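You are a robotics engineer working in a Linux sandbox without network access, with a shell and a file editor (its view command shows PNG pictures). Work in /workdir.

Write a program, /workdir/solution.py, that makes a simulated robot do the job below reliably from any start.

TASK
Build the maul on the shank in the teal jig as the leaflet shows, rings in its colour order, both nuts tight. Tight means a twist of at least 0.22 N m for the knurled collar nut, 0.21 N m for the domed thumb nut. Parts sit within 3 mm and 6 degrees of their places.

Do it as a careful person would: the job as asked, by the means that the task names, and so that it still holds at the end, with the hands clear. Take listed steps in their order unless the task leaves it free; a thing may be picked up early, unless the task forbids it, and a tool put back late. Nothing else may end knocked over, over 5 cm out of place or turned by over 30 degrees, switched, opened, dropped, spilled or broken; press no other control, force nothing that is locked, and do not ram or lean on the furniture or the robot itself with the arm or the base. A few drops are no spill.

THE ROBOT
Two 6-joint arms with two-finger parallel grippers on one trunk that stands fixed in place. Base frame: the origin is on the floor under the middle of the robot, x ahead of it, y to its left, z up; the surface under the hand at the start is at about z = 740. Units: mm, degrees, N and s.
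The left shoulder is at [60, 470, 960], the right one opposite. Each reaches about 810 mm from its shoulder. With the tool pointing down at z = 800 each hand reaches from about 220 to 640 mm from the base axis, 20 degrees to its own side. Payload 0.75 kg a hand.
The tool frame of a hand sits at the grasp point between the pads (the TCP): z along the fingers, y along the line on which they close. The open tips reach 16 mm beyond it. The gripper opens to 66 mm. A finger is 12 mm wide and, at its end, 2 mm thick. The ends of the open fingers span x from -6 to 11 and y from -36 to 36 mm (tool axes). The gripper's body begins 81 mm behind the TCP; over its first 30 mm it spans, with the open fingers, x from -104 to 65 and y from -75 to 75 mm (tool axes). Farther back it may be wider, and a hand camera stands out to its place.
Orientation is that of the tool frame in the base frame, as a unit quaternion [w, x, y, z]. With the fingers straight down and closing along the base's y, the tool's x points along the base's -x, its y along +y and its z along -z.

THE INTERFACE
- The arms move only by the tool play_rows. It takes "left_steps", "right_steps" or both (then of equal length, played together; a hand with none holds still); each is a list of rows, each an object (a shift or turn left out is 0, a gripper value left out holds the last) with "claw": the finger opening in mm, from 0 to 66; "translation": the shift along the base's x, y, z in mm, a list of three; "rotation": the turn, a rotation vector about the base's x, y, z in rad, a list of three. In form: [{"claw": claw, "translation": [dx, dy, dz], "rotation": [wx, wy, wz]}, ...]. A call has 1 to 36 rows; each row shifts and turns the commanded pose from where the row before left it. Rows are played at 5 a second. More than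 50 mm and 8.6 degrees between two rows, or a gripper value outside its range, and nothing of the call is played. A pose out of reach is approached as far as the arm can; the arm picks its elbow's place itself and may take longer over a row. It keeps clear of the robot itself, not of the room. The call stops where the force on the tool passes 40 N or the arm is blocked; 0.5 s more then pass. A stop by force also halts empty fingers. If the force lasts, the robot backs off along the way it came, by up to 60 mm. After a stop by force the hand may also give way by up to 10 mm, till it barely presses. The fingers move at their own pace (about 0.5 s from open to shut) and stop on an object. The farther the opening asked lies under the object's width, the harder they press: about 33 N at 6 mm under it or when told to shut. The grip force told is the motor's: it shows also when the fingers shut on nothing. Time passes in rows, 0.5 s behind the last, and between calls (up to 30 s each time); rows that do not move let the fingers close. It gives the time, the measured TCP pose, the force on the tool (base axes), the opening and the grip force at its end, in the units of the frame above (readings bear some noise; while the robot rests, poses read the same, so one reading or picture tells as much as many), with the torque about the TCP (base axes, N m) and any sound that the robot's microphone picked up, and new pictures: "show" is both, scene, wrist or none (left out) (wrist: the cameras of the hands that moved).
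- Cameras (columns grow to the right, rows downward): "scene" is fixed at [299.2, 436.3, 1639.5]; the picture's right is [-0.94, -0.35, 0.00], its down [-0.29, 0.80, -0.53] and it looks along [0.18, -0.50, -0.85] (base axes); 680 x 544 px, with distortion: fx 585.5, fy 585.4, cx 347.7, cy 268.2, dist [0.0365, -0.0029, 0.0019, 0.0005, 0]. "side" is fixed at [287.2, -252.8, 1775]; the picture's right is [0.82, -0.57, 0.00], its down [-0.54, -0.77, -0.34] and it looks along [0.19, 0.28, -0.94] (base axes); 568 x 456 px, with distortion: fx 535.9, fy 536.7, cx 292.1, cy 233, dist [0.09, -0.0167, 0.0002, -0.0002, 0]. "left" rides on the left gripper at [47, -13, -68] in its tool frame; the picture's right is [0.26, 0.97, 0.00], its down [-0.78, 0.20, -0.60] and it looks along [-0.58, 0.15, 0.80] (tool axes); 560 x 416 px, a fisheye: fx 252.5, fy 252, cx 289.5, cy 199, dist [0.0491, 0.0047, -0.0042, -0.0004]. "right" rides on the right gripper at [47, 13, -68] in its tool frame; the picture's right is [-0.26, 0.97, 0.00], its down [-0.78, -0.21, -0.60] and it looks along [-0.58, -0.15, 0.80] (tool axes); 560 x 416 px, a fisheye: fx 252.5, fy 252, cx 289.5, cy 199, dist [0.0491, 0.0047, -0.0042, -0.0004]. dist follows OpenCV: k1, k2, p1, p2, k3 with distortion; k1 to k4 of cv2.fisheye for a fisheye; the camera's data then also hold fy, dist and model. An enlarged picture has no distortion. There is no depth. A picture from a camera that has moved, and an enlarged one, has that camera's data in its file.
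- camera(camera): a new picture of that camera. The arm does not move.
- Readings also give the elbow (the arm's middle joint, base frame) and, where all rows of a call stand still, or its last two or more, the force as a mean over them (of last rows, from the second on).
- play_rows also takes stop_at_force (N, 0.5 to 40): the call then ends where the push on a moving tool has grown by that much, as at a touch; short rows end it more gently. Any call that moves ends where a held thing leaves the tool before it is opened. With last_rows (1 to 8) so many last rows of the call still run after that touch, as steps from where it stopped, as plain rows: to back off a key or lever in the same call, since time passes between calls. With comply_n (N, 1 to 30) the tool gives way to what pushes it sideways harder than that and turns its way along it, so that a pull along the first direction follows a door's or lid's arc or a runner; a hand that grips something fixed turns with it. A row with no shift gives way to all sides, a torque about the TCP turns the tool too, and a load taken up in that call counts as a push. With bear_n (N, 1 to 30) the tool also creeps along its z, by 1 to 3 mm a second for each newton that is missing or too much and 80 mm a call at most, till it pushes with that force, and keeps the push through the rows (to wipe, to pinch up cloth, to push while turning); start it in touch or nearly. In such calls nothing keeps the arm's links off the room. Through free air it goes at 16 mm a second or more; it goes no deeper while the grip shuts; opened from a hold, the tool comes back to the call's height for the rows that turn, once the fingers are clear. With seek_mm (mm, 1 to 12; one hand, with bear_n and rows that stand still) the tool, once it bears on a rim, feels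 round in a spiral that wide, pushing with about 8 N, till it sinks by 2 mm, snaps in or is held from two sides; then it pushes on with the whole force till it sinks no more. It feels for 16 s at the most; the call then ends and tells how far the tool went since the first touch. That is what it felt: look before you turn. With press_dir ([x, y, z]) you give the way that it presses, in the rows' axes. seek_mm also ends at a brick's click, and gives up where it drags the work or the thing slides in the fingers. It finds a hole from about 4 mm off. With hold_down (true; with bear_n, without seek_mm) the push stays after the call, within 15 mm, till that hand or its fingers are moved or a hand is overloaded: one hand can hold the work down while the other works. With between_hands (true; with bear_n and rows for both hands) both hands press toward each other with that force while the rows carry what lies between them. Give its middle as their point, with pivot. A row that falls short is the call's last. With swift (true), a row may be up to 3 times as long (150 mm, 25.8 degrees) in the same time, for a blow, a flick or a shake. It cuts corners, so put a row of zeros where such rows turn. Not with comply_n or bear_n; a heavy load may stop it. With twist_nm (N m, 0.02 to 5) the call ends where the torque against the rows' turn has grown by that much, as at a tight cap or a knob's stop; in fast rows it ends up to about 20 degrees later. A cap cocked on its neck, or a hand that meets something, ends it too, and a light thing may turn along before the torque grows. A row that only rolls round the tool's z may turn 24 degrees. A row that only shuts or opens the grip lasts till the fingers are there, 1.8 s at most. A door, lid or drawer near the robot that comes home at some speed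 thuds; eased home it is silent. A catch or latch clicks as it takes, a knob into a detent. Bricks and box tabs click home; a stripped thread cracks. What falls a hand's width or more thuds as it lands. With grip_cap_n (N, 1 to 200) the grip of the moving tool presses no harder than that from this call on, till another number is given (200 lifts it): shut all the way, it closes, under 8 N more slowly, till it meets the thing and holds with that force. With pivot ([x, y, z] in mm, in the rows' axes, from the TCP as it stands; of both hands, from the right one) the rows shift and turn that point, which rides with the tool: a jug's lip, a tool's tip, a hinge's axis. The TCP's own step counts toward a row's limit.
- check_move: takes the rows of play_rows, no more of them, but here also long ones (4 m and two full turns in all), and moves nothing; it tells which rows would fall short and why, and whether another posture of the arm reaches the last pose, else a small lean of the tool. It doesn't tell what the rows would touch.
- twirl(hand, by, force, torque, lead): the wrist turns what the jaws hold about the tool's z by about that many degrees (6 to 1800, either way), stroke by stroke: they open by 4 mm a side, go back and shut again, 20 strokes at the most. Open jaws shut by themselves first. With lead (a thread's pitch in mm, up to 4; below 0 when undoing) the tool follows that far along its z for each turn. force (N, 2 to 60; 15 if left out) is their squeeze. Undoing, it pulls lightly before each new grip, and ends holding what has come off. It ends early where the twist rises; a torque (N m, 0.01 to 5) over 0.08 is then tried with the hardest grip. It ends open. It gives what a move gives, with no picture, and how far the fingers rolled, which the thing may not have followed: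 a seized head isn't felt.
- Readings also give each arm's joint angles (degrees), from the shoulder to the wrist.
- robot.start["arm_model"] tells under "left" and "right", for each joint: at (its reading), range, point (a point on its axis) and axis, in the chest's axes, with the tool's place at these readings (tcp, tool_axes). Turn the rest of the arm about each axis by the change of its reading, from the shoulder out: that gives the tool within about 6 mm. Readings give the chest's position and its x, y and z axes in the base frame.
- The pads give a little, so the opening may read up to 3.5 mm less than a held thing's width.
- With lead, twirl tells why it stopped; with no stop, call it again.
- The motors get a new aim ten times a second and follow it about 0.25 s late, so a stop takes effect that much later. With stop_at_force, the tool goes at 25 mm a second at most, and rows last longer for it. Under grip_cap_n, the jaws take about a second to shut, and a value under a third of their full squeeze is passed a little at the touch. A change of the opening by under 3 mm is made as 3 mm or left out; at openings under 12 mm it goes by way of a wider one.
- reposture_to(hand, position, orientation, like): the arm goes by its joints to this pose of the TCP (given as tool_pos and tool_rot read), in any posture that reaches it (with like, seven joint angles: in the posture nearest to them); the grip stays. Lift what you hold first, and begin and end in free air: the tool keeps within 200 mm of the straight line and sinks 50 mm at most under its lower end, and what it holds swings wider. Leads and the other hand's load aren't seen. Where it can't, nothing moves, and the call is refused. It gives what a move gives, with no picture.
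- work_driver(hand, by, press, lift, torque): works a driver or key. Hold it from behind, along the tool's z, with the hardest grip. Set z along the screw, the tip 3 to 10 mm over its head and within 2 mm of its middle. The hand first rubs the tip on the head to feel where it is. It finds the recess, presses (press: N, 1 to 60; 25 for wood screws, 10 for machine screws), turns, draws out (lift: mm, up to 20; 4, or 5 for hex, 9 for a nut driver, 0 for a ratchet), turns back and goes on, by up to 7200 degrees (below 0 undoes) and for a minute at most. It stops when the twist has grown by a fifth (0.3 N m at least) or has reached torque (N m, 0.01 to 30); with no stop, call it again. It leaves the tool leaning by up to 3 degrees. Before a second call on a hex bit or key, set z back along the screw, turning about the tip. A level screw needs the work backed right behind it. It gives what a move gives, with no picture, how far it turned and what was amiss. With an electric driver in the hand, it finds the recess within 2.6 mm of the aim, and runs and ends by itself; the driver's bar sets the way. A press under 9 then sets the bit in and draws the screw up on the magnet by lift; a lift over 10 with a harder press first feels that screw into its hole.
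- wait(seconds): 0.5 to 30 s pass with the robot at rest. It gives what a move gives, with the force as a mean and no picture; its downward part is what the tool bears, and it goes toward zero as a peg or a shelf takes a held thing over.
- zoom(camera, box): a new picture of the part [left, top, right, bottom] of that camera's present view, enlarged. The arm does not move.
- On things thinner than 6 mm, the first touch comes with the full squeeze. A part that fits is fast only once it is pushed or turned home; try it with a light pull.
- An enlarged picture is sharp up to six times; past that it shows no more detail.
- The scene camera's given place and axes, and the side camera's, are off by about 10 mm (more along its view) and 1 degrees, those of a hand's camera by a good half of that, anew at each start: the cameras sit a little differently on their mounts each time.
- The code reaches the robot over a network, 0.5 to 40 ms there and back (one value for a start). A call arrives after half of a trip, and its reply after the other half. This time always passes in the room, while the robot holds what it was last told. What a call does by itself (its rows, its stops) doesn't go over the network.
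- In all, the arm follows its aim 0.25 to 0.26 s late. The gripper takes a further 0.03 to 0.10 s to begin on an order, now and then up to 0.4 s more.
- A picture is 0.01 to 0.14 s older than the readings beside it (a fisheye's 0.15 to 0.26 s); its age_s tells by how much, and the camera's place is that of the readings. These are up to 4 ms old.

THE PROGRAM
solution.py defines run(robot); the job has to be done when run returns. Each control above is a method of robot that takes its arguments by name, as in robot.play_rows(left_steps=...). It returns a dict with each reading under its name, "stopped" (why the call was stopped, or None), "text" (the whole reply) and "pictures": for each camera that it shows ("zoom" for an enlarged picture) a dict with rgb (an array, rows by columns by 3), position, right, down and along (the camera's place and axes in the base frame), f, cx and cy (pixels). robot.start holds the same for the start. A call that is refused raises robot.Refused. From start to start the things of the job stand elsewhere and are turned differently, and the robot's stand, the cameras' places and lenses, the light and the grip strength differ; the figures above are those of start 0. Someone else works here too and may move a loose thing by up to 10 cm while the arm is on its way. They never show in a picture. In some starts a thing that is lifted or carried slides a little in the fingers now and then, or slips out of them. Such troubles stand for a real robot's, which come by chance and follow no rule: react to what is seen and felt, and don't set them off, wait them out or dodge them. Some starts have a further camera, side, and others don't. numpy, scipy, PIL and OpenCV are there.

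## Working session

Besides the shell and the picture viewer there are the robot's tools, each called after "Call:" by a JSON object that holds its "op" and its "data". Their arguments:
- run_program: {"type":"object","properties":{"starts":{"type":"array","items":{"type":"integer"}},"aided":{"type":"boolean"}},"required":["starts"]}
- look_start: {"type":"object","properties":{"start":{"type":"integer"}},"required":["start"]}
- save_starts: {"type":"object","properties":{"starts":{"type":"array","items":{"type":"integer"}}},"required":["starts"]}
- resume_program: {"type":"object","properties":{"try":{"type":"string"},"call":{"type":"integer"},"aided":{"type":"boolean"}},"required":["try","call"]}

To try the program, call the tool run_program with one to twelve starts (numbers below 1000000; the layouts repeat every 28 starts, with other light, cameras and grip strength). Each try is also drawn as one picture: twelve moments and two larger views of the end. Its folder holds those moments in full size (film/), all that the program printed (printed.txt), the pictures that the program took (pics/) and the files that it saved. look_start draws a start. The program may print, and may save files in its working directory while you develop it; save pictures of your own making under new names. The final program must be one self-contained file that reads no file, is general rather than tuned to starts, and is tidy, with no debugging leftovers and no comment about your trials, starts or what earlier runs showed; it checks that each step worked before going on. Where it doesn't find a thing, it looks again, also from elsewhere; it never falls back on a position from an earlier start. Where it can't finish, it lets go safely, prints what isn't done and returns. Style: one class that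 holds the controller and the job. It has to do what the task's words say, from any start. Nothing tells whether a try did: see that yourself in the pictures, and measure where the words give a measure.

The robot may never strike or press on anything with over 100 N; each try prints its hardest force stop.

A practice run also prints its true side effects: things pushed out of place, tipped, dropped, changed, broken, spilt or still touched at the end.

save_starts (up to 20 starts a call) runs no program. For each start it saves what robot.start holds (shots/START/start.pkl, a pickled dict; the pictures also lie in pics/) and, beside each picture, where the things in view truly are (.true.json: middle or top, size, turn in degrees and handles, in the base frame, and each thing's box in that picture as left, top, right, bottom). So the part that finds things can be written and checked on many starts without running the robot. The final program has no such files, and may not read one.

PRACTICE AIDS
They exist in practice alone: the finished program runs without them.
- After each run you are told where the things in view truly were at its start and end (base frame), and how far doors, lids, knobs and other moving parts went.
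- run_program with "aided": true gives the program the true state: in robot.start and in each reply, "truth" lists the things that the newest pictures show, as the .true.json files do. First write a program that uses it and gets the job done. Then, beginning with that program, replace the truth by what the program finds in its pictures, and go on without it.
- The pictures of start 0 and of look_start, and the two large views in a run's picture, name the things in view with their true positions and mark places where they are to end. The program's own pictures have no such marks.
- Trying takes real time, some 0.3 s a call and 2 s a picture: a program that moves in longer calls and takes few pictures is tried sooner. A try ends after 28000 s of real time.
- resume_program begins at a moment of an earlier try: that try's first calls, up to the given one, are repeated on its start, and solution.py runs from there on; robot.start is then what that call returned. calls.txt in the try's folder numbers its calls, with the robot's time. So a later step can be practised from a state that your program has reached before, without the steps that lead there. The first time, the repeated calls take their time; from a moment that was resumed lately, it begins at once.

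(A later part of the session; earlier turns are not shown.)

View /workdir/runs/027_start112/film.png

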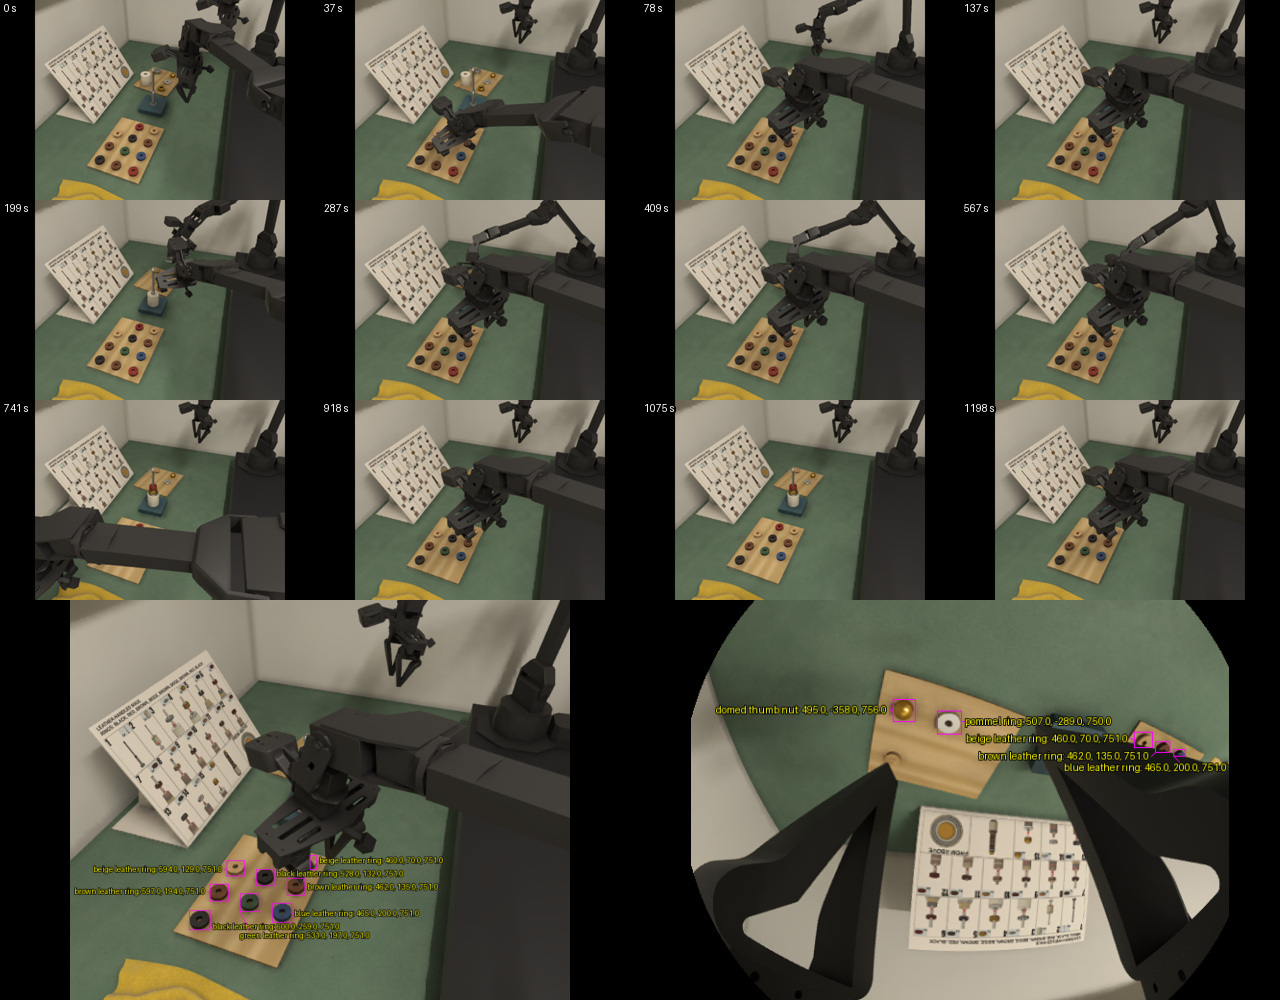

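```bash
cd /workdir && ls runs/027_start112 runs/027_start112/pics | head -80; ls dev src; sed -n 200,620p solution.py
```

```text
runs/027_start112:
calls.txt
film
film.png
pics
printed.txt
solution.py

runs/027_start112/pics:
000_left.json
000_left.png
000_right.json
000_right.png
000_scene.json
000_scene.png
000_side.json
000_side.png
005_left.json
005_left.png
006_zoom.json
006_zoom.png
009_left.json
009_left.png
010_zoom.json
010_zoom.png
013_left.json
013_left.png
014_zoom.json
014_zoom.png
018_left.json
018_left.png
019_zoom.json
019_zoom.png
022_left.json
022_left.png
023_zoom.json
023_zoom.png
026_left.json
026_left.png
027_zoom.json
027_zoom.png
031_left.json
031_left.png
034_left.json
034_left.png
036_left.json
036_left.png
038_left.json
038_left.png
042_right.json
042_right.png
043_zoom.json
043_zoom.png
046_right.json
046_right.png
047_zoom.json
047_zoom.png
050_right.json
050_right.png
051_zoom.json
051_zoom.png
055_right.json
055_right.png
056_zoom.json
056_zoom.png
059_right.json
059_right.png
060_zoom.json
060_zoom.png
063_right.json
063_right.png
064_zoom.json
064_zoom.png
068_right.json
068_right.png
070_right.json
070_right.png
073_right.json
073_right.png
075_right.json
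dev:
a1.py
a10.py
a2.py
a3.py
a4.py
a5.py
a6.py
a7.py
a8.py
a9.py
b1.py
b10.py
b2.py
b3.py
b4.py
b5.py
b6.py
b7.py
b8.py
b9.py
base.py
base2.py
cal_005_start0.pkl
cal_005_start1.pkl
col.pkl
e1.py
e10.py
e11.py
e2.py
e3.py
e4.py
e5.py
e6.py
e7.py
e8.py
e9.py
ed.py
final
full.py
g1.py
g2.py
kin.py
lib.py
m.png
mk
mont.py
moves.py
plot.py
sight.pkl
summ.py
t_kin.py
vis.py
wrap.py
x1.py
x2.py
x3.py

src:
a_head.py
b_kin.py
c_vis.py
d_parts.py
e_ctl.py
f_job.py

    A swung wrist is always bent the same way, so that it never has to flip between two nearby postures.
    """
    outward = heading_of(target - arm.shoulder)
    q = solve(arm, [outward * arm.axes[0, 2], 0.5, 1.5, 0, 0.6, 0], hold, target, in_plane=True)
    for share in (0.25, 0.5, 0.75, 1.0):
        if swing and q is not None:
            q = solve(arm, q, hold, target, outward + share * np.radians(swing))
    if swing and q is not None and q[4] < 0:
        flipped = np.r_[q[:3], q[3] - np.pi * np.sign(q[3]), -q[4], q[5] - np.pi * np.sign(q[5])]
        return solve(arm, flipped, hold, target, outward + np.radians(swing))
    return q


def held_at(arm, hold):
    """Where the point of a hold is now."""
    tcp, tool = true_chain(arm, arm.q)[:2]
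    return tcp + tool @ hold.point


def ease(count):
    """Shares of a move for so many rows, with a soft start and end."""
    speeds = np.minimum(np.minimum(np.arange(count) + 0.5, count - np.arange(count) - 0.5), 3.0)
    return np.cumsum(speeds) / speeds.sum()


def straight_path(arm, start, goal, point, speed):
    """Joint angles, row by row, that take a point of the tool along a straight line."""
    ends = [true_chain(arm, q)[:2] for q in (start, goal)]
    first, last = [tcp + tool @ point for tcp, tool in ends]
    count = max(np.linalg.norm(last - first) / (speed / 5), np.abs(goal - start).max() / np.radians(7),
                Rotation.from_matrix(ends[0][1].T @ ends[1][1]).magnitude() / np.radians(5.5))
    path = []
    for share in ease(int(np.ceil(count + min(count, 3))) + 1)[:-1]:
        guess = start + share * (goal - start)
        hold = Record(point=point, up=unit((1 - share) * ends[0][1][2] + share * ends[1][1][2]))
        q = solve(arm, guess, hold, first + share * (last - first))
        path.append(guess if q is None else q)
    return path + [goal]


def swing_path(arm, start, hold, target, swing):
    """Joint angles, row by row, that swing a hold about the vertical at a target; None if out of reach."""
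    tcp, tool = true_chain(arm, start)[:2]
    place, first = tcp + tool @ hold.point, heading_of(np.cross(tool[:, 1], UP))
    angle = heading_of(target - arm.shoulder) + np.radians(swing) - first
    path = [start]
    for share in ease(int(abs(angle) / np.radians(7.5)) + 4):
        path.append(solve(arm, path[-1], hold, place + min(1, 3 * share) * (target - place), first + share * angle))
        if path[-1] is None:
            return None
    return path[1:]


def rows_between(arm, start, goal):
    """Rows from one commanded pose to the next. Their shifts are whole tenths of a mm, as the robot takes them."""
    (first, first_axes), (last, last_axes) = chain(arm, start)[:2], chain(arm, goal)[:2]
    rotation = Rotation.from_matrix(last_axes @ first_axes.T).as_rotvec()
    count = int(max(np.linalg.norm(last - first) / 49.5, np.linalg.norm(rotation) / np.radians(8.5))) + 1
    shifts = np.diff(np.linspace(first, last, count + 1).round(1), axis=0)
    return [{"translation": shift.tolist(), "rotation": (rotation / count).tolist()} for shift in shifts]


# ---------------------------------------------------------------- cameras

def camera_axes(picture):
    return Rotation.from_matrix(np.column_stack([picture["right"], picture["down"], picture["along"]])).as_matrix()


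def make_view(picture):
    """A picture with its camera, the colour of the green table in it, and the blocks that hide parts of it."""
    rgb = picture["rgb"]
    lab = cv2.cvtColor(cv2.GaussianBlur(rgb.astype(np.float32) / 255, (0, 0), 0.8), cv2.COLOR_RGB2Lab)
    green = rgb[(lab[..., 1] < -4) & (lab[..., 0] > 15)]
    return Record(rgb=rgb, lab=lab, table=np.log(np.median(green, axis=0) + 4) if len(green) > 99 else np.zeros(3),
                  eye=np.array(picture["position"], float), axes=camera_axes(picture),
                  focal=np.array([picture["f"], picture.get("fy", picture["f"])]),
                  centre=np.array([picture["cx"], picture["cy"]]), model=picture.get("model"),
                  dist=picture.get("dist"), blocks=[], fields={}, arm=None, q=None)


def lens(view, local):
    """Pixels of points in the camera's own axes."""
    k = view.dist
    if view.model == "fisheye":
        radius = np.hypot(local[..., 0], local[..., 1]) + 1e-9
        angle = np.arctan2(radius, local[..., 2])
        a2 = np.minimum(angle ** 2, 2.2)
        flat = local[..., :2] * (angle * (1 + a2 * (k[0] + a2 * (k[1] + a2 * (k[2] + a2 * k[3])))) / radius)[..., None]
    else:
        flat = local[..., :2] / np.maximum(local[..., 2:], 1e-3)
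        if view.model:
            r2 = np.minimum((flat ** 2).sum(-1, keepdims=True), 1.5)
            flat = flat * (1 + r2 * (k[0] + r2 * k[1]))
    return flat * view.focal + view.centre


def project(view, points):
    return lens(view, (points - view.eye) @ view.axes)


def scale_at(view, point):
    """Pixels per mm at a point."""
    return view.focal[0] / np.linalg.norm(point - view.eye)


def sample(image, pixels):
    """Interpolated values of an image at an array of pixels."""
    if not pixels.size:
        return np.zeros(pixels.shape[:-1] + image.shape[2:])
    places = np.clip(pixels, -9, 9999).astype(np.float32).reshape(len(pixels), -1, 2)
    values = cv2.remap(image, places, None, cv2.INTER_LINEAR, borderMode=cv2.BORDER_REPLICATE)
    return values.reshape(pixels.shape[:-1] + image.shape[2:])


def block(view, points):
    """The faces of the hull round some points, in the camera's own axes."""
    return ConvexHull((points - view.eye) @ view.axes).equations


def in_sight(view, points):
    """Which points are inside the picture and not behind one of the view's blocks."""
    local = (points - view.eye) @ view.axes
    pixels = lens(view, local)
    seen = np.all((pixels > 4) & (pixels < np.array(view.rgb.shape[1::-1]) - 5), axis=-1)
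    seen &= unit(local)[..., 2] > np.cos(np.radians(58))
    for faces in view.blocks:
        outside, rate = faces[:, 3] - 0.7, local @ faces[:, :3].T + 1e-12
        seen &= np.where(rate < 0, -outside / rate, 0).max(-1) >= np.where(rate > 0, -outside / rate, 1).min(-1)
    return seen


def edge_field(view, blur):
    """The doubled direction of the picture's edges, near 1 long on clear edges and 0 elsewhere."""
    blur = max(1.0, round(2 * blur) / 2)
    if blur not in view.fields:
        dx, dy = [cv2.Sobel(view.lab, cv2.CV_32F, *order, scale=1 / 8) for order in ((1, 0), (0, 1))]
        xx, xy, yy = (dx * dx).sum(2), (dx * dy).sum(2), (dy * dy).sum(2)
        tensor = np.dstack([xx - yy, 2 * xy, xx + yy]) / np.sqrt(xx + yy + 0.3)[..., None]
        tensor = cv2.GaussianBlur(tensor, (0, 0), 0.7 * blur)
        view.fields[blur] = tensor[..., :2] / (tensor[..., 2:] + 1.5 / np.sqrt(blur))
    return view.fields[blur]


def across(view, points, tangents):
    """Pixels of points on an outline, and the outline's normals in the picture."""
    pixels = project(view, points)
    along = unit(project(view, points + 0.1 * tangents) - pixels)
    return pixels, along[..., ::-1] * [1, -1]


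def batches(shifts):
    return np.array_split(shifts, len(shifts) // 500 + 1)


def edge_scores(view, points, tangents, shifts, blur):
    """How well each point of an outline lies along an edge, for each of its shifts."""
    normals = across(view, points, tangents)[1]
    doubled = np.c_[normals[:, 0] ** 2 - normals[:, 1] ** 2, 2 * normals[:, 0] * normals[:, 1]]
    return np.vstack([(sample(edge_field(view, blur), project(view, points + some[:, None])) * doubled).sum(2)
                      for some in batches(shifts)])


def nearest_edges(view, points, tangents, reach):
    """The edge pixels within reach across an outline, the outline's normals, and a weight for each."""
    pixels, normals = across(view, points, tangents)
    steps = np.arange(-np.ceil(reach) - 1.5, np.ceil(reach) + 1.6, 0.5)
    strips = sample(view.lab, pixels[:, None] + steps[:, None] * normals[:, None])
    slopes, steps = np.linalg.norm(strips[:, 2:] - strips[:, :-2], axis=2), steps[2:-2]
    before, here, after = slopes[:, :-2], slopes[:, 1:-1], slopes[:, 2:]
    peaks = here * ((here >= before) & (here >= after))
    best = np.arange(len(pixels)), np.argmax(np.sqrt(peaks) * np.exp(-0.5 * (steps / reach) ** 2), axis=1)
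    bend = np.minimum(before[best] - 2 * here[best] + after[best], -1e-6)
    found = steps[best[1]] + np.clip(0.25 * (before[best] - after[best]) / bend, -0.5, 0.5)
    return pixels + normals * found[:, None], normals, peaks[best] ** 2 / (peaks[best] ** 2 + 4)


def grid(reaches, step):
    """Shifts that fill a box with these half sizes."""
    axes = [np.arange(-np.floor(reach / step), np.floor(reach / step) + 1) * step for reach in reaches]
    return np.stack(np.meshgrid(*axes, indexing="ij"), -1).reshape(-1, 3)


def finger_outline(opening):
    """Points and tangents along the edges of both fingers, and a point inside the finger for each."""
    points, tangents, insides = [], [], []
    for side in (-1, 1):
        for first, last, count in FINGER_EDGES:
            first, last, inside = (np.array([first, last, (4, 0, 4)]) + [0, opening / 2, 0]) * [1, side, 1]
            points.append(first + (last - first) * np.linspace(0.12, 0.88, count)[:, None])
            tangents.append(np.tile(unit(last - first), (count, 1)))
            insides.append(np.tile(inside, (count, 1)))
    return np.vstack(points), np.vstack(tangents), np.vstack(insides)


def fit_mount(view, opening):
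    """Moves a hand camera's view, given in the tool frame, to where the open fingers show it to be."""
    points, tangents, insides = finger_outline(opening)
    pixels, normals = across(view, points, tangents)
    normals *= np.sign(((pixels - project(view, insides)) * normals).sum(1, keepdims=True))
    shifts, light, contrasts = grid((18, 18, 18), 1.2), np.minimum(view.lab[..., 0], 40), []
    for some in batches(shifts):
        pixels = project(view, points - some[:, None])
        contrasts.extend((sample(light, pixels + 3 * normals) - sample(light, pixels - 3 * normals)).sum(1))
    eye, axes, change = view.eye, view.axes, np.r_[shifts[np.argmax(contrasts)], 0, 0, 0]

    def misses(change, edges, normals, weights):
        view.eye, view.axes = eye + change[:3], turn(np.radians(change[3:])) @ axes
        gaps = ((project(view, points) - edges) * normals).sum(1) * weights
        return np.r_[gaps / 0.3, change[:3] / 8, change[3:] / 0.4]

    view.eye = eye + change[:3]
    for reach in (6, 3, 2):
        found = nearest_edges(view, points, tangents, reach)
        change = least_squares(misses, change, args=found, loss="cauchy", f_scale=reach).x
        misses(change, *found)


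# ---------------------------------------------------------------- turned parts in pictures

def outline(profile, base, axis, eye):
    """Points and tangents along the edges and the silhouette that a turned part shows to an eye."""
    rise = (eye - base) @ axis
    front = eye - base - rise * axis
    distance = np.linalg.norm(front)
    normals = unit(np.diff(profile, axis=0)[:, ::-1] * [1, -1])
    points, tangents = [], []
    for i, (radius, height) in enumerate(profile):
        angles = np.linspace(0, 2 * np.pi, int(10 * np.sqrt(radius)), endpoint=False)
        faces = normals[max(i - 1, 0):i + 1]
        facing = np.outer(distance * np.cos(angles) - radius, faces[:, 0]) + (rise - height) * faces[:, 1] > 0
        smooth = len(faces) == 2 and faces[0, 0] < 0.99
        angles = angles[facing.any(1) & ~(facing.all(1) & smooth)]
        points.append(np.c_[radius * np.cos(angles), radius * np.sin(angles), height + 0 * angles])
        tangents.append(np.c_[-np.sin(angles), np.cos(angles), 0 * angles])
    for low, high, (outward, upward) in zip(profile, profile[1:], normals):
        cosine = (low[0] - upward * (rise - low[1]) / max(outward, 1e-6)) / distance
        if abs(cosine) < 1:
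            count = int(2 * np.sqrt(np.linalg.norm(high - low)))
            for sine in np.sqrt(1 - cosine ** 2) * np.array([-1, 1]):
                first, last = np.array([low, high])[:, [0, 0, 1]] * [cosine, sine, 1]
                points.append(first + (last - first) * (np.arange(count)[:, None] + 0.5) / count)
                tangents.append(np.tile(unit(last - first), (count, 1)))
    frame = np.array([unit(front), np.cross(axis, unit(front)), axis])
    return base + np.vstack(points) @ frame, np.vstack(tangents) @ frame


def seen_outline(view, profile, base, axis=UP):
    """The part of the outline that is in sight, and its share of the whole."""
    points, tangents = outline(profile, base, axis, view.eye)
    seen = in_sight(view, points)
    return points[seen], tangents[seen], seen.mean()


def match(views, profile, base, shifts, blur, axis=UP):
    """For each shift, how well the part's outline lies on edges that are blurred by so many mm: 0 to 1."""
    total, count = np.zeros(len(shifts)), 0
    for view in views:
        points, tangents, _ = seen_outline(view, profile, base, axis)
        total += edge_scores(view, points, tangents, shifts, blur * scale_at(view, base)).sum(1)
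        count += len(points)
    return total / max(count, 25)


def best_place(views, profile, base, reaches, step=1.0, axis=UP):
    shifts = grid(reaches, step)
    return base + shifts[match(views, profile, base, shifts, step, axis).argmax()]


def soften(misses, scale):
    """Takes the weight off large misses in a least-squares fit."""
    return np.sign(misses) * scale * np.sqrt(np.log1p((misses / scale) ** 2))


def fit_part(views, profile, base, slack, tilt_slack=1e-4, expected=None, axis=UP):
    """Fits a part near base to the views' edges; it is expected within slack, and upright within tilt_slack."""
    expected = base if expected is None else expected

    def misses(change):
        rotation = turn([*change[3:], 0])
        gaps = [((project(view, base + change[:3] + (points - base) @ rotation.T) - edges) * normals).sum(1) * weights
                for view, points, edges, normals, weights in marks]
        return np.r_[soften(np.concatenate(gaps), 1) / 2, (base + change[:3] - expected) / slack,
                     np.cross(UP, rotation @ axis)[:2] / tilt_slack]

    for reach in (1.5, 0.8, 0.5):
        marks = []
        for view in views:
            points, tangents, _ = seen_outline(view, profile, base, axis)
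            if len(points):
                scale = scale_at(view, points.mean(0))
                edges, normals, weights = nearest_edges(view, points, tangents, max(1.5, reach * scale))
                weights *= np.clip(2 * edge_scores(view, points, tangents, np.zeros((1, 3)), reach * scale)[0], 0, 1)
                marks.append((view, points, edges, normals, weights / np.hypot(0.35, 0.1 * scale)))
        if not marks:
            return Record(base=base, axis=axis, score=0.0, share=0.0)
        result = least_squares(misses, np.zeros(5), x_scale="jac", ftol=1e-4, max_nfev=15)
        base, axis = base + result.x[:3], turn([*result.x[3:], 0]) @ axis
    return Record(base=base, axis=axis, score=match(views, profile, base, np.zeros((1, 3)), 0.3, axis)[0],
                  share=max(seen_outline(view, profile, base, axis)[2] for view in views),
                  covariance=np.linalg.inv(result.jac.T @ result.jac))


def fit_on_ground(view, profile, place, height):
    """Places an upright part at this height, about on the line of sight to a place."""
    ray = place - view.eye
    base = best_place([view], profile, place + (height - place[2]) / ray[2] * ray, (4, 4, 0))
    base = best_place([view], profile, base, (1, 1, 0), step=0.25)
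    return Record(base=base, axis=UP, score=match([view], profile, base, np.zeros((1, 3)), 0.3)[0],
                  share=seen_outline(view, profile, base)[2])


def candidates(view, profile, centre, reach):
    """Places on a level square round centre where the view may show an upright part, the likeliest first."""
    found = []
    for tile in centre + grid((reach + 20, reach + 20, 0), 40):
        if in_sight(view, tile + grid((20, 20, 0), 20)).any():
            shifts = grid((22, 22, 0), 2)
            points, tangents = outline(profile, tile, UP, view.eye)
            scores = edge_scores(view, points, tangents, shifts, 1.5 * scale_at(view, tile)).mean(1)
            peaks = (scores == maximum_filter(scores.reshape(23, 23), 7).ravel()) & (np.abs(shifts).max(1) < 21)
            found += [(scores[i], tile + shifts[i]) for i in np.flatnonzero(peaks & (scores > 0.2))]
    places = []
    for _, place in sorted(found, key=lambda item: -item[0]):
        if all(np.linalg.norm(place - other) > 12 for other in places):
            places.append(place)
    return places


def tint(view, rgb):
    """Colours against that of the table, as logarithms: red over green, blue over green, and green."""
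    return (np.log(rgb + 4.0) - view.table) @ np.array([[1, 0, 0], [-1, -1, 1], [0, 1, 0]])


def colour_miss(view, sort, base, axis=UP):
    """How far the colour on top of a part is from that of a sort, in spreads."""
    radius, height = sort.profile[4:6].mean(0)
    spokes = unit(np.cross(axis, [level(a) + [0, 0, 0.01] for a in np.linspace(0, 2 * np.pi, 24, endpoint=False)]))
    points = base + height * axis + radius * spokes
    points = points[in_sight(view, points)]
    if len(points) < 6:
        return np.inf
    colour = tint(view, np.median(sample(view.rgb, project(view, points)), axis=0))
    return np.linalg.norm((colour - sort.colour) / sort.spread)


def has_colour(view, sort, base):
    """Whether a part's colour suits a sort about as well as it does any other of much the same shape."""
    alike = [other for other in KINDS.values() if abs(other.radius - sort.radius) + abs(other.height - sort.height) < 3]
    return colour_miss(view, sort, base) < min(3.7, *(colour_miss(view, other, base) for other in alike)) + 0.5


def detect(view, centre, reach):
    """The upright parts that a view shows on the table round centre."""
    found, places = [], {}
    for name, sort in KINDS.items():
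        if id(sort.profile) not in places:
            places[id(sort.profile)] = candidates(view, sort.profile, at_height(centre, BOARD_Z + sort.rest), reach)
        for place in [p for p in places[id(sort.profile)] if colour_miss(view, sort, p) < 3][:6]:
            part = fit_part([view], sort.profile, place, np.array([20, 20, 6]), tilt_slack=0.06)
            part.name = name
            part.merit = part.score - 0.02 * colour_miss(view, sort, part.base) ** 2
            if part.merit > 0.42 and part.share > 0.7:
                found.append(part)
    parts = []
    for part in sorted(found, key=lambda part: -part.merit):
        if all(np.linalg.norm((part.base - other.base)[:2]) > 24 for other in parts):
            parts.append(part)
    return parts


def teal_spot(view):
    """The middle of the largest teal patch on the table, and how much of its surroundings is teal."""
    x, y = np.meshgrid(np.arange(250, 850, 4.0), np.arange(-600, 600, 4.0))
    points = np.dstack([x, y, np.full_like(x, (TABLE_Z + JIG_Z) / 2)])
    teal = np.linalg.norm((tint(view, sample(view.rgb, project(view, points))) - TEAL) / [0.15, 0.13, 0.7], axis=2) < 1
    shares = cv2.GaussianBlur((teal & in_sight(view, points)).astype(np.float32), (0, 0), 10)
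    return points.reshape(-1, 3)[shares.argmax()], shares.max()


# ---------------------------------------------------------------- calibration

def camera_pose(arm, q):
    """The place and axes of a calibrated arm's hand camera."""
    tcp, tool = true_chain(arm, q)[:2]
    return tcp + tool @ arm.eye, tool @ arm.eye_axes


def sighting(view, part, thing):
    """A fitted part in the camera's own axes, as a measurement of an upright thing."""
    range_error = np.r_[(part.base - view.eye) * 0.025 / scale_at(view, part.base), 0, 0]
    covariance = part.covariance + np.diag([0.5, 0.5, 0.5, 0.004, 0.004]) ** 2 + np.outer(range_error, range_error)
    return Record(q=view.q, thing=thing, base=(part.base - view.eye) @ view.axes, axis=part.axis @ view.axes,
                  weights=np.linalg.inv(np.linalg.cholesky(covariance)))


def calibrate(arm):
    """Fits the arm's joint errors, its camera's turn on the mount and the things' places to its sightings."""
    things = list({id(seen.thing): seen.thing for seen in arm.sightings}.values())
    postures = {id(seen.q): seen.q for seen in arm.sightings}

    def gap(seen, eye, axes):
        return seen.weights @ np.r_[eye + axes @ seen.base - seen.thing.base, (axes @ seen.axis)[1::-1] * [-1, 1]]

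    def misses(values, scale):
        errors = values[:12] * ERROR_SPREAD
        arm.offset, arm.flex[[1, 2, 4]], mount = errors[:6], errors[6:9], turn(errors[9:])
        arm.eye, arm.eye_axes = PAD + mount @ (arm.mount[0] - PAD), mount @ arm.mount[1]
        poses = {key: camera_pose(arm, q) for key, q in postures.items()}
        for thing, place in zip(things, values[12:].reshape(-1, 2)):
            thing.base = at_height(place, thing.base[2])
        gaps = np.array([gap(seen, *poses[id(seen.q)]) for seen in arm.sightings])
        sizes = np.linalg.norm(gaps, axis=1, keepdims=True) + 1e-9
        return np.r_[(gaps * soften(sizes, scale) / sizes).ravel(), values[:12]]

    values = np.concatenate([arm.errors] + [thing.base[:2] for thing in things])
    for scale in (30, 3):
        values = least_squares(misses, values, args=(scale,), x_scale="jac", ftol=1e-4, max_nfev=30).x
    arm.errors = values[:12]
    misses(values, scale)
```

```bash
cd /workdir && sed -n 620,1000p solution.py
```

```text
# ---------------------------------------------------------------- the controller and the job

def require(condition, setback):
    if not condition:
        raise RuntimeError(setback)


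class MaulBuilder:
    """The controller and the job.

    A step that doesn't work out raises a RuntimeError; the hands are then cleared and it is tried anew.
    """

    def __init__(self, robot):
        self.robot = robot
        self.setbacks = (RuntimeError, np.linalg.LinAlgError, robot.Refused)
        self.arms = [make_arm(robot.start, side) for side in ("left", "right")]
        self.note(robot.start)
        self.things = []
        self.stack = []
        self.top = SEAT_Z
        self.shank_lost = False

    # ------------------------------------------------------------ moving

    def note(self, reply):
        """Takes in the readings of a reply."""
        self.reply = reply
        for arm in self.arms:
            arm.q = read_joints(arm, reply)
            arm.opening = reply[arm.side + "_grip_width"]

    def other(self, arm):
        return self.arms[arm is self.arms[0]]

    def nearer(self, point):
        return min(self.arms, key=lambda arm: apart(arm.shoulder, point))

    @staticmethod
    def lag(arm, q):
        """By how much the joints rest off their command, given the way that each last moved."""
        loads = joint_loads(arm, q)
        trim = arm.trim[0] * (1 - arm.trend) / 2 + arm.trim[1] * (1 + arm.trend) / 2
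        return SAG_PER_LOAD * loads - arm.trend * (DRAG + DRAG_PER_LOAD * np.abs(loads)) + trim

    def reposture(self, arm, q):
        """Goes to q by the joints, which also makes the arm's command exactly known."""
        arm.trend = np.clip((q - arm.q) / np.radians(0.5), -1, 1)
        aim = q - self.lag(arm, q)
        tcp, tool = chain(arm, aim)[:2]
        self.note(self.robot.reposture_to(hand=arm.side, position=tcp.round(1).tolist(),
                                          orientation=np.roll(Rotation.from_matrix(tool).as_quat(), 1).tolist(),
                                          like=np.insert(np.degrees(aim), 2, 0).tolist()))
        arm.aim = aim

    def play(self, arm, aims, claw=None, **options):
        """Commands these joint angles, row by row. Tells whether it got through without a stop on twist."""
        rows = [row for start, goal in zip([arm.aim] + aims, aims) for row in rows_between(arm, start, goal)]
        if claw is not None:
            rows[0]["claw"] = float(claw)
        for first in range(0, len(rows), 36):
            self.note(self.robot.play_rows(**{arm.side + "_steps": rows[first:first + 36]}, **options))
            if self.reply["stopped"]:
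                arm.trend = np.zeros(6)
                arm.aim = arm.q - self.lag(arm, arm.q)
                require("torque grew" in self.reply["text"], self.reply["stopped"])
                return False
        arm.aim = aims[-1]
        return True

    def follow(self, arm, path, learn=True, rest=0, **options):
        """Moves along joint angles, commanding ahead of the joints' sag and friction."""
        require(path is not None, "a place is out of reach")
        aims, last = [], arm.q
        for q in path:
            arm.trend = np.clip(arm.trend + np.clip((q - last) / np.radians(0.08), -1.2, 1.2), -1, 1)
            aims.append(q - self.lag(arm, q))
            last = q
        played = self.play(arm, aims + aims[-1:] * rest, **options)
        if played and learn:
            miss = np.clip(arm.q - last, -0.01, 0.01) * [1, 1, 1, 0, 1, 0]
            arm.trim = 0.9 * arm.trim + 0.35 * miss * np.array([1 - arm.trend, 1 + arm.trend]) / 2
        return played

    def move(self, arm, q, point=PAD, speed=200, **options):
        """Moves to q so that a point of the tool goes straight, at so many mm a second."""
        self.follow(arm, None if q is None else straight_path(arm, arm.q, q, point, speed), **options)

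    def go(self, arm, q):
        """Moves to q unless the arm is about there."""
        if np.abs(arm.q - q).max() > 0.05:
            self.move(arm, q, rest=1)

    def bring(self, arm, hold, target, swing=0, **options):
        """Takes a hold upright along a straight line to a target, and tells by how much it is still off."""
        self.move(arm, posture(arm, hold, target, swing), hold.point, **options)
        return held_at(arm, hold) - target

    def swing(self, arm, hold, centre, degrees, **options):
        """Swings the hand about the vertical at centre. Tells whether it got through without a stop on twist."""
        return self.follow(arm, swing_path(arm, arm.q, hold, centre, degrees), learn=False, **options)

    def shut(self, arm, sort, force=200):
        self.play(arm, [arm.aim] * 2, claw=0, grip_cap_n=force)
        self.check_grip(arm, sort)

    @staticmethod
    def check_grip(arm, sort):
        require(-5 < arm.opening - 2 * sort.radius < 2, "the part isn't between the fingers")

    def open(self, arm, opening):
        """Opens the fingers, and renews the command, which letting go of something fixed may shift."""
        self.play(arm, [arm.aim] * 2, claw=min(66, opening))
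        arm.load = None
        self.reposture(arm, arm.q)

    # ------------------------------------------------------------ looking

    def hand_view(self, arm, picture):
        """The view of a hand camera's picture, from where the camera really is and with the fingers as blocks."""
        view = make_view(picture)
        view.arm, view.q = arm, arm.q
        view.eye, view.axes = camera_pose(arm, arm.q)
        for hand in self.arms:
            tcp, tool = true_chain(hand, hand.q)[:2]
            finger = FINGER_HULL + [0, hand.opening / 2, 0]
            view.blocks += [block(view, tcp + finger * [1, side, 1] @ tool.T) for side in (-1, 1)]
        return view

    def look(self, arm):
        view = self.hand_view(arm, self.robot.camera(camera=arm.side)["pictures"][arm.side])
        arm.table = view.table
        return view

    def look_closely(self, arm, base, sort, below=0):
        """An enlarged view of a hand's camera on a part, and on so many mm below it."""
        point, radius = base + (sort.height - below) / 2 * UP, np.hypot(sort.radius, (sort.height + below) / 2) + 12
        wide = self.hand_view(arm, arm.picture)
        half = np.clip(radius * scale_at(wide, point), 45, 200)
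        centre = np.clip(project(wide, point), half, np.array(wide.rgb.shape[1::-1]) - half)
        box = [int(v) for v in np.r_[centre - half, centre + half]]
        view = self.hand_view(arm, self.robot.zoom(camera=arm.side, box=box)["pictures"]["zoom"])
        view.table = arm.table
        return view

    def look_at(self, arm, point, distance, lean, swing=0):
        """Views a point past the fingertips, the hand leaning and swung by so many degrees; None if out of reach."""
        q = posture(arm, leaning(lean, arm.eye + distance * np.array([-0.31, 0.0, 0.95])), point, swing)
        if q is None:
            return None
        self.move(arm, q, rest=1)
        return self.look(arm)

    # ------------------------------------------------------------ surveying

    def prepare(self, arm):
        """Finds how an arm's camera sits on its hand, and takes the arm to its home, out of the other's way."""
        view = make_view(arm.picture)
        view.eye, view.axes = arm.eye, arm.eye_axes
        fit_mount(view, arm.opening)
        arm.eye, arm.eye_axes = arm.mount = view.eye, view.axes
        inward = -np.sign(arm.shoulder[1])
        arm.spots = [at_height(arm.shoulder + radius * level(np.radians(bearing) * inward), BOARD_Z)
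                     for radius, bearing in SCAN]
        arm.home = posture(arm, leaning(10), at_height(arm.shoulder + 360 * level(0.5 * inward), 1020))
        self.reposture(arm, arm.home)

    def take_stock(self, view, centre, reach):
        """Adds the parts in a view to its arm's things and sightings."""
        arm = view.arm
        parts = detect(view, centre, reach)
        for part in parts:
            sort = KINDS[part.name]
            known = [thing for thing in arm.things if thing.name == part.name and apart(thing.base, part.base) < 45]
            if not known:
                known = [Record(name=part.name, base=at_height(part.base, BOARD_Z + sort.rest), lost=False)]
                arm.things += known
            arm.sightings.append(sighting(view, part, known[0]))
            if part is max(parts, key=lambda p: p.merit + p.share + (unit(p.base - view.eye) @ view.axes)[2]):
                close = self.look_closely(arm, part.base, sort)
                sharp = fit_part([close], sort.profile, part.base, 10, 0.06)
                if sharp.score > 0.5:
                    arm.sightings.append(sighting(close, sharp, known[0]))
        if arm.sightings:
            calibrate(arm)

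    def survey_parts(self, arm):
        """Finds the parts on an arm's side, and calibrates the arm on them."""
        for spot in arm.spots:
            view = self.look_at(arm, spot, 370, 8)
            if view:
                self.take_stock(view, spot, 180)
            if len(arm.things) >= 3:
                break
        require(arm.things, "no parts are to be seen")
        for distance, lean, swing in ((250, 5, 0), (220, 25, 35), (220, 25, -35), (230, 25, 0), (210, 42, 0)):
            centre = np.median([thing.base for thing in arm.things], axis=0)
            view = self.look_at(arm, centre, distance, lean, swing)
            if view:
                self.take_stock(view, centre, 140)
        self.move(arm, arm.home)

    def find_shank(self, arm):
        """Looks for the teal jig, and gives the foot of the shank in it."""
        profile = np.vstack(self.stack + [self.bare_shank()])
        for spot in arm.spots[1:]:
            view = self.look_at(arm, spot, 400, 18)
            jig, share = teal_spot(view) if view else (spot, 0)
            view = self.look_at(arm, at_height(jig, 800), 300, 25) if share > 0.25 else None
            if view:
                reach = 40 if self.stack else 24
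                return best_place([view], profile, at_height(teal_spot(view)[0], SEAT_Z), (reach, reach, 0))
        raise RuntimeError("the teal jig is nowhere to be seen")

    def survey_shank(self, arm):
        """Calibrates an arm on the shank."""
        arm.shank = Record(base=self.find_shank(arm))
        for height, *stance in ((850, 200, 35, 0), (890, 170, 30, 45), (890, 170, 30, -45), (900, 160, 45, 0)):
            view = self.look_at(arm, at_height(arm.shank.base, height), *stance)
            if view:
                rough = best_place([view], SHANK, arm.shank.base, (8, 8, 0))
                shank = fit_part([view], SHANK, rough, np.array([10, 10, 3]), 0.03)
                if shank.score > 0.25:
                    arm.sightings.append(sighting(view, shank, arm.shank))
                    calibrate(arm)
        self.move(arm, arm.home)
        require(any(seen.thing is arm.shank for seen in arm.sightings), "there is no shank in the jig")

    def align_arms(self):
        """Corrects the arms' waists so that both see the shank in one place."""
        left, right = self.arms
        for _ in range(3):
            sweeps = [np.cross(arm.axes[0], arm.shank.base - arm.points[0])[:2] for arm in self.arms]
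            angles = np.linalg.solve(np.column_stack([sweeps[0], -sweeps[1]]), (right.shank.base - left.shank.base)[:2])
            for arm, angle in zip(self.arms, angles):
                arm.offset[0] += angle
                for thing in arm.things + [arm.shank]:
                    thing.base = arm.points[0] + turn(angle * arm.axes[0]) @ (thing.base - arm.points[0])

    def settle_on(self, shank):
        """Chooses each arm's lean and its post, from which it watches the other arm work, for a shank at this place.

        An arm keeps its own reckonings of the shank's tip: one for working there, one as seen from its post.
        """
        for arm in self.arms:
            arm.tip = arm.tip_seen = at_height(shank, TIP_Z)
            arm.outward = level(heading_of(shank - arm.shoulder))
            beyond = arm.tip + 6 * arm.outward + 30 * UP
            leans = [lean for lean in range(35, 55) if posture(arm, leaning(lean, PAD), beyond) is not None]
            arm.lean = min(leans, default=55)
            arm.post = posture(arm, leaning(45, PAD), beyond - 186 * arm.outward)

    def survey(self):
        """Lets both arms look round, and pools what they have seen more than once."""
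        for arm in self.arms:
            self.survey_parts(arm)
            self.survey_shank(arm)
        self.align_arms()
        self.settle_on(self.arms[0].shank.base)
        finds = [(sum(seen.thing is thing for seen in arm.sightings), thing)
                 for arm in self.arms for thing in arm.things]
        for count, thing in sorted(finds, key=lambda find: -find[0]):
            if count > 1 and all(apart(thing.base, other.base) > 24 for other in self.things):
                self.things.append(thing)

    # ------------------------------------------------------------ fetching

    def recognise(self, view, spot, sort):
        """The base of a part of this sort that a view shows round a spot, apart from the known things; or None."""
        taken = [thing.base for thing in self.things if not thing.lost] + [view.arm.tip]
        places = [place for place in candidates(view, sort.profile, spot, 180)
                  if all(apart(place, other) > 25 for other in taken) and has_colour(view, sort, place)]
        for place in places[:3]:
            close = self.look_closely(view.arm, place, sort)
            grounds = [TABLE_Z + sort.rest, BOARD_Z + sort.rest]
            if apart(place, view.arm.tip) < 80:
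                grounds.append(JIG_Z)
            part = max((fit_on_ground(close, sort.profile, place, z) for z in grounds), key=lambda part: part.score)
            if part.score > 0.55 and part.share > 0.7:
                return part.base
        return None

    def search(self, thing):
        """Looks over the table for a lost thing, beginning where it was last. Gives the parts that lie next to it."""
        spots = [(arm, spot) for arm in self.arms for spot in arm.spots]
        spots.append((self.nearer(thing.base), at_height(thing.base, BOARD_Z)))
        for arm, spot in sorted(spots, key=lambda item: apart(item[1], thing.base)):
            self.go(self.other(arm), self.other(arm).home)
            view = self.look_at(arm, spot, 340, 8) or self.look_at(arm, spot, 400, 25)
            base = self.recognise(view, spot, KINDS[thing.name]) if view else None
            if base is not None:
                thing.base, thing.lost = base, False
                return [part for part in detect(view, base, 60) if apart(part.base, base) > 24]
        raise RuntimeError("it is nowhere to be seen")

    @staticmethod
    def hold_for(arm, sort, rest=0.0):
        """The hold on a part's base that keeps the fingertips just clear of the ground, which is rest below it."""
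        hold = leaning(arm.lean, PAD)
        hold.point -= max(sort.grip, PAD_OVER_TIP + 1 - rest) * hold.up
        return hold

    def choose_grasp(self, base, sort, neighbours):
        """The arm and the swing that leave the fingers room among the neighbours, and the hand beside the shank."""
        def merit(grasp):
            arm, swing = grasp
            ahead = level(heading_of(base - arm.shoulder) + np.radians(swing))
            fingers = base + np.outer([-1, 1], np.cross(UP, ahead)) * (sort.radius + 10)
            gaps = [apart(finger, part.base) - KINDS[part.name].radius - 6 for finger in fingers for part in neighbours]
            gaps += [apart(finger, arm.tip) - 60 for finger in fingers]
            gaps += [apart(base - back * ahead, arm.tip) - 110 for back in (80, 140, 200)]
            return min(gaps + [5]) - abs(swing) / 50 - apart(base, arm.shoulder) / 100

        grasps = [(arm, swing) for arm in self.arms for swing in range(-60, 61, 20)
                  if all(posture(arm, self.hold_for(arm, sort), base + z * UP, swing) is not None for z in (-10, 40))]
        require(grasps, "it is out of reach")
        return max(grasps, key=merit)

    def pick(self, thing):
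        """Picks up a thing, and gives the arm that holds it."""
        sort = KINDS[thing.name]
        neighbours = self.search(thing) if thing.lost else []
        arm, swing = self.choose_grasp(thing.base, sort, neighbours)
        hold = self.hold_for(arm, sort)
        for hand in sorted(self.arms, key=lambda hand: -np.abs(hand.q - hand.home).max()):
            self.go(hand, hand.post)
        self.bring(arm, hold, thing.base + 40 * UP, swing, claw=min(66, 2 * sort.radius + 16), rest=1)
        view = self.look(arm)
        base = best_place([view], sort.profile, thing.base, (16, 16, 8), step=2)
        views = [view, self.look_closely(arm, base, sort)]
        base = best_place(views, sort.profile, base, (5, 5, 5))
        part = fit_part(views, sort.profile, base, np.array([20, 20, 3]), 0.005, thing.base)
        require(part.score > 0.4, "it isn't where it was")
        if part.base[2] > BOARD_Z + sort.rest / 2:
            hold = self.hold_for(arm, sort, sort.rest)
        self.bring(arm, hold, part.base + 10 * UP, swing, speed=60)
        for _ in range(3):
            miss = self.bring(arm, hold, part.base, swing, speed=20)
            if miss[2] < 1.2 and np.linalg.norm(miss) < 2.5:
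                break
        thing.base = part.base
        arm.load = Record(thing=thing, sort=sort, hold=hold, swing=swing)
        self.shut(arm, sort)
        self.bring(arm, hold, part.base + 35 * UP, swing, speed=60)
        self.check_grip(arm, sort)
        return arm

    # ------------------------------------------------------------ threading

    @staticmethod
    def on_shank(arm, height):
        """The point of the shank's axis at this height, as an arm reckons it."""
        return arm.tip + (height - TIP_Z) * UP

    def bare_shank(self):
        """The profile of the shank above the parts that are on it."""
        foot = self.top - SEAT_Z
        return np.vstack([(np.interp(foot, SHANK[:, 1], SHANK[:, 0]), foot), SHANK[SHANK[:, 1] > foot]])

    def see_held(self, hand, base, axis, sort):
        """The held part near base as one hand's camera sees it, and that view.

        A polished part can all but vanish against the wall; it is then taken to be where it is expected.
        """
        view = self.look_closely(hand, base, sort, below=44)
        rough = best_place([view], sort.profile, base, (9, 9, 9), 1.5, axis)
        part = fit_part([view], sort.profile, rough, 2, 0.04, base, axis)
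        if part.score < 0.25:
            part.base, part.axis = base, axis
        return part, view

    def see_tip(self, view, tip, part, sort):
        """The shank's tip, near where it was, in a view that shows a held part over it."""
        view.blocks.append(block(view, outline(sort.profile + [1, 0], part.base - UP, part.axis, view.eye)[0]))
        foot = tip - (TIP_Z - SEAT_Z) * UP
        rough = best_place([view], self.bare_shank(), foot, (9, 9, 8))
        shank = fit_part([view], self.bare_shank(), rough, 2, 0.008, foot)
        self.shank_lost = shank.score < 0.15
        require(not self.shank_lost, "the shank isn't where it was")
```

```bash
cd /workdir && sed -n 1000,1230p solution.py
```

```text
        require(not self.shank_lost, "the shank isn't where it was")
        return shank.base + (TIP_Z - SEAT_Z) * shank.axis

    def measure(self, arm):
        """Finds how the part sits in the hand, and where the shank's tip is against it, with both hands' cameras."""
        load, watcher = arm.load, self.other(arm)
        tcp, tool = true_chain(arm, arm.q)[:2]
        own, own_view = self.see_held(arm, held_at(arm, load.hold), tool @ load.hold.up, load.sort)
        require(own.score > 0.3, "it has slid in the fingers")
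        load.hold = Record(point=(own.base - tcp) @ tool, up=own.axis @ tool)
        seen, seen_view = self.see_held(watcher, own.base + watcher.tip_seen - arm.tip, own.axis, load.sort)
        shift = seen.base - own.base
        own_tip = self.see_tip(own_view, arm.tip, own, load.sort)
        seen_tip = self.see_tip(seen_view, arm.tip + shift, seen, load.sort) - shift
        sideways = [unit(np.cross(UP, own.base - view.eye)) for view in (own_view, seen_view)]
        arm.tip = np.linalg.solve(sideways + [UP], [sideways[0] @ own_tip, sideways[1] @ seen_tip, seen_tip[2]])
        watcher.tip_seen = arm.tip + shift

    def slip_over_tip(self, arm):
        """Centres the held part over the shank and lowers it a little way; tells whether it went on."""
        load, sort, watcher = arm.load, arm.load.sort, self.other(arm)
        self.bring(arm, load.hold, arm.tip + HOVER * UP, speed=100, rest=1)
        self.check_grip(arm, sort)
        self.measure(arm)
        for tries_left in (2, 1, 0):
            miss = self.bring(arm, load.hold, arm.tip + 5 * UP, speed=20)
            if np.linalg.norm(miss[:2]) < 1.2 or not tries_left:
                break
            self.bring(arm, load.hold, arm.tip + 14 * UP, speed=40)
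        depth = min(11, TIP_Z + 4 - self.top - sort.travel)
        self.bring(arm, load.hold, arm.tip - depth * UP, speed=20, learn=False, rest=1)
        part = self.see_held(watcher, held_at(arm, load.hold) + watcher.tip_seen - arm.tip, UP, sort)[0]
        return (watcher.tip_seen - part.base)[2] > 1.7

    def thread(self, arm):
        """Puts the held part on the shank and lowers it to its seat, or starts a nut on its thread."""
        load, sort = arm.load, arm.load.sort
        self.bring(arm, load.hold, arm.tip - 80 * arm.outward + HOVER * UP)
        require(any(self.slip_over_tip(arm) for _ in range(3)), "it doesn't go over the shank's tip")
        seat = self.on_shank(arm, self.top + (sort.travel - 4 if sort.pitch else 2 + sort.rest / 2))
        height = held_at(arm, load.hold)[2]
        while height > seat[2]:
            height = max(height - 30, seat[2])
            miss = self.bring(arm, load.hold, at_height(seat, height), speed=50, learn=False)
            require(miss[2] < 10, "it sticks on the shank")
        if sort.pitch:
            self.go(self.other(arm), self.other(arm).home)
            self.swing(arm, load.hold, seat, -60)
        self.open(arm, 2 * sort.radius + 16)

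    def fetch_and_thread(self, thing):
        """Takes a thing to the shank, which is looked for first if it has been missed."""
        if self.shank_lost:
            arm = self.nearer(self.arms[0].tip)
            self.go(self.other(arm), self.other(arm).home)
            self.settle_on(self.find_shank(arm))
            self.shank_lost = False
        self.thread(self.pick(thing))

    def is_on_shank(self, sort):
        """Whether a hand's camera sees a part on top of the stack, or a nut anywhere on its thread."""
        for arm in self.arms:
            seat = arm.tip_seen + (self.top + 0.6 * sort.travel - TIP_Z) * UP
            view = self.look_closely(arm, seat, sort, below=10)
            part = fit_part([view], sort.profile, best_place([view], sort.profile, seat, (6, 6, 12)), 2, 0.02)
            if part.score > 0.33 and abs(part.base[2] - seat[2]) < 5 + sort.travel / 2:
                return True
        return False

    def add(self, name):
        """Fetches a part of this name and threads it on the shank; tells whether it is there."""
        if all(thing.name != name for thing in self.things):
            self.things.append(Record(name=name, base=self.arms[0].tip, lost=True))
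        thing = min((thing for thing in self.things if thing.name == name), key=lambda thing: thing.lost)
        self.attempt(name, self.fetch_and_thread, thing)
        self.clear_hands()
        self.things = [other for other in self.things if other is not thing]
        if self.is_on_shank(KINDS[name]):
            return True
        thing.lost = True
        self.things.append(thing)
        return False

    # ------------------------------------------------------------ screwing

    def regrip(self, arm, hold, base, sort, swing, force):
        """Swings the open hand back round a nut, looks where the nut is and grips it; gives its base."""
        self.open(arm, 2 * sort.radius + 12)
        self.swing(arm, hold, base, swing)
        view = self.look_closely(arm, base, sort)
        nut = fit_part([view], sort.profile, best_place([view], sort.profile, base, (6, 6, 6)), 3, 0.03)
        require(nut.score > 0.3, "it isn't on the shank")
        if np.linalg.norm(held_at(arm, hold) - nut.base) > 2.5:
            self.swing(arm, hold, nut.base, swing)
        self.shut(arm, sort, force)
        return nut.base

    def twist(self, arm):
        """The torque about the vertical that a hand bears, in N m."""
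        return self.reply[arm.side + "_torque"][2]

    def screw(self, sort):
        """Runs the nut on the shank down in strokes and tightens it. Gives the twist that it bears."""
        arm = self.nearer(self.arms[0].tip)
        hold = self.hold_for(arm, sort)
        seat = self.on_shank(arm, self.top)
        base = seat + sort.travel * UP
        self.go(self.other(arm), self.other(arm).home)
        self.bring(arm, hold, base - 50 * arm.outward + 15 * UP, claw=2 * sort.radius + 12, rest=1)
        view = self.look_closely(arm, base, sort, below=sort.travel)
        base = best_place([view], sort.profile, (base + seat) / 2, (3, 3, sort.travel / 2 + 3))
        self.bring(arm, hold, base, speed=50)
        reach = next((reach for reach in (60, 50, 40)
                      if all(swing_path(arm, arm.q, hold, base + 6 * UP, side * (reach + 2)) for side in (-1, 1))), 30)
        for _ in range(int(1.5 * sort.travel / sort.pitch * 180 / reach)):
            base = self.regrip(arm, hold, base, sort, reach, 400 / sort.radius)
            gap = base[2] - seat[2]
            for swing in np.linspace(reach, -reach, 4 if gap < 2.5 else 2)[1:]:
                sunk = base - sort.pitch * (reach - swing) / 360 * UP
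                binds = not self.swing(arm, hold, sunk, swing, twist_nm=0.15) or self.twist(arm) > 0.26
                if binds or apart(held_at(arm, hold), sunk) > 3.5:
                    twist = self.tighten(arm, hold, sunk, sort) if gap < 4 else 0
                    if twist:
                        return twist
                    break
        raise RuntimeError("it doesn't come tight")

    def tighten(self, arm, hold, base, sort):
        """Turns a seated nut on in small steps with the hardest grip. Gives the twist that it bore in each of two
        strokes, or 0 if that isn't well over the one asked. The pads may slip over the knurl, so peaks count."""
        peaks = []
        for _ in range(2):
            base = self.regrip(arm, hold, base, sort, 21, 200)
            twists = []
            for swing in range(18, -22, -3):
                self.swing(arm, hold, base, swing)
                twists.append(self.twist(arm))
                if twists[-1] > sort.twist + 0.18:
                    break
            peaks.append(max(twists))
            if peaks[-1] < sort.twist + 0.06:
                return 0
        return min(peaks)

    # ------------------------------------------------------------ the job

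    def attempt(self, subject, step, *arguments):
        """Does a step. Gives its result, or None after a setback."""
        try:
            return step(*arguments)
        except self.setbacks as setback:
            print(f"Setback with the {subject}: {setback}")
            return None

    def put_back(self, arm):
        """Takes the held part off the shank, if it is there, and down to where it lay."""
        load = arm.load
        place = held_at(arm, load.hold)
        if apart(place, arm.tip) < 40:
            over = at_height(place, arm.tip[2] + HOVER)
            self.bring(arm, load.hold, over, speed=60, learn=False)
            self.bring(arm, load.hold, over - 80 * arm.outward)
        self.bring(arm, load.hold, load.thing.base + 35 * UP, load.swing)
        if arm.opening > 8:
            self.bring(arm, load.hold, load.thing.base + 2 * UP, load.swing, speed=30, learn=False)

    def clear(self, arm):
        """Empties a hand, draws it back from the work and takes it to its post; gives True once it is there."""
        if arm.load and arm.opening > 8:
            self.put_back(arm)
        if arm.load or arm.opening < 38:
            self.open(arm, 66 if arm.opening > 40 else 56)
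        tool = true_chain(arm, arm.q)[1]
        hold = Record(point=PAD, up=tool[2])
        place = held_at(arm, hold)
        if apart(place, arm.tip) < 40:
            self.move(arm, solve(arm, arm.q, hold, place + 15 * UP - 50 * unit(at_height(tool[:, 2], 0))), speed=80)
        elif place[2] < TIP_Z - 50:
            self.move(arm, solve(arm, arm.q, hold, place + 35 * UP), speed=80)
        self.go(arm, arm.post)
        return True

    def clear_hands(self):
        """Clears both hands, the lower one first."""
        for arm in sorted(self.arms, key=lambda arm: chain(arm, arm.q)[0][2]):
            hand = arm.side + " hand"
            require(any(self.attempt(hand, self.clear, arm) for _ in range(3)), f"the {hand} doesn't get clear")

    def fasten(self, name):
        """Screws the nut on the shank tight; tells whether it is."""
        twist = self.attempt(name, self.screw, KINDS[name])
        self.clear_hands()
        if twist:
            print(f"The {name} is tight: it bears a twist of {twist:.2f} N m.")
        return bool(twist)

    def fit(self, name):
        """Does one step of the leaflet."""
        sort = KINDS[name]
        for tried in range(TRIES):
            threaded = (tried and self.is_on_shank(sort)) or self.add(name)
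            if threaded and (not sort.pitch or self.fasten(name)):
                self.stack.append(sort.profile[1:5] + [0, self.top - SEAT_Z])
                self.top += sort.height
                return
        raise RuntimeError(f"the {name} couldn't be fitted")

    def retire(self, arm):
        """Takes a hand home, after letting go of a part that it couldn't put back."""
        if arm.load:
            self.open(arm, 66)
        self.go(arm, arm.home)

    def build(self):
        """Does the whole job, or prints what is left undone."""
        try:
            for arm in self.arms:
                self.prepare(arm)
            self.survey()
            for name in LEAFLET:
                self.fit(name)
            print("The maul is built.")
        except self.setbacks as setback:
            print(f"Stopped, as {setback}. Not fitted: {', '.join(LEAFLET[len(self.stack):])}.")
        for arm in self.arms:
            self.attempt(arm.side + " hand", self.retire, arm)


def run(robot):
    MaulBuilder(robot).build()
```

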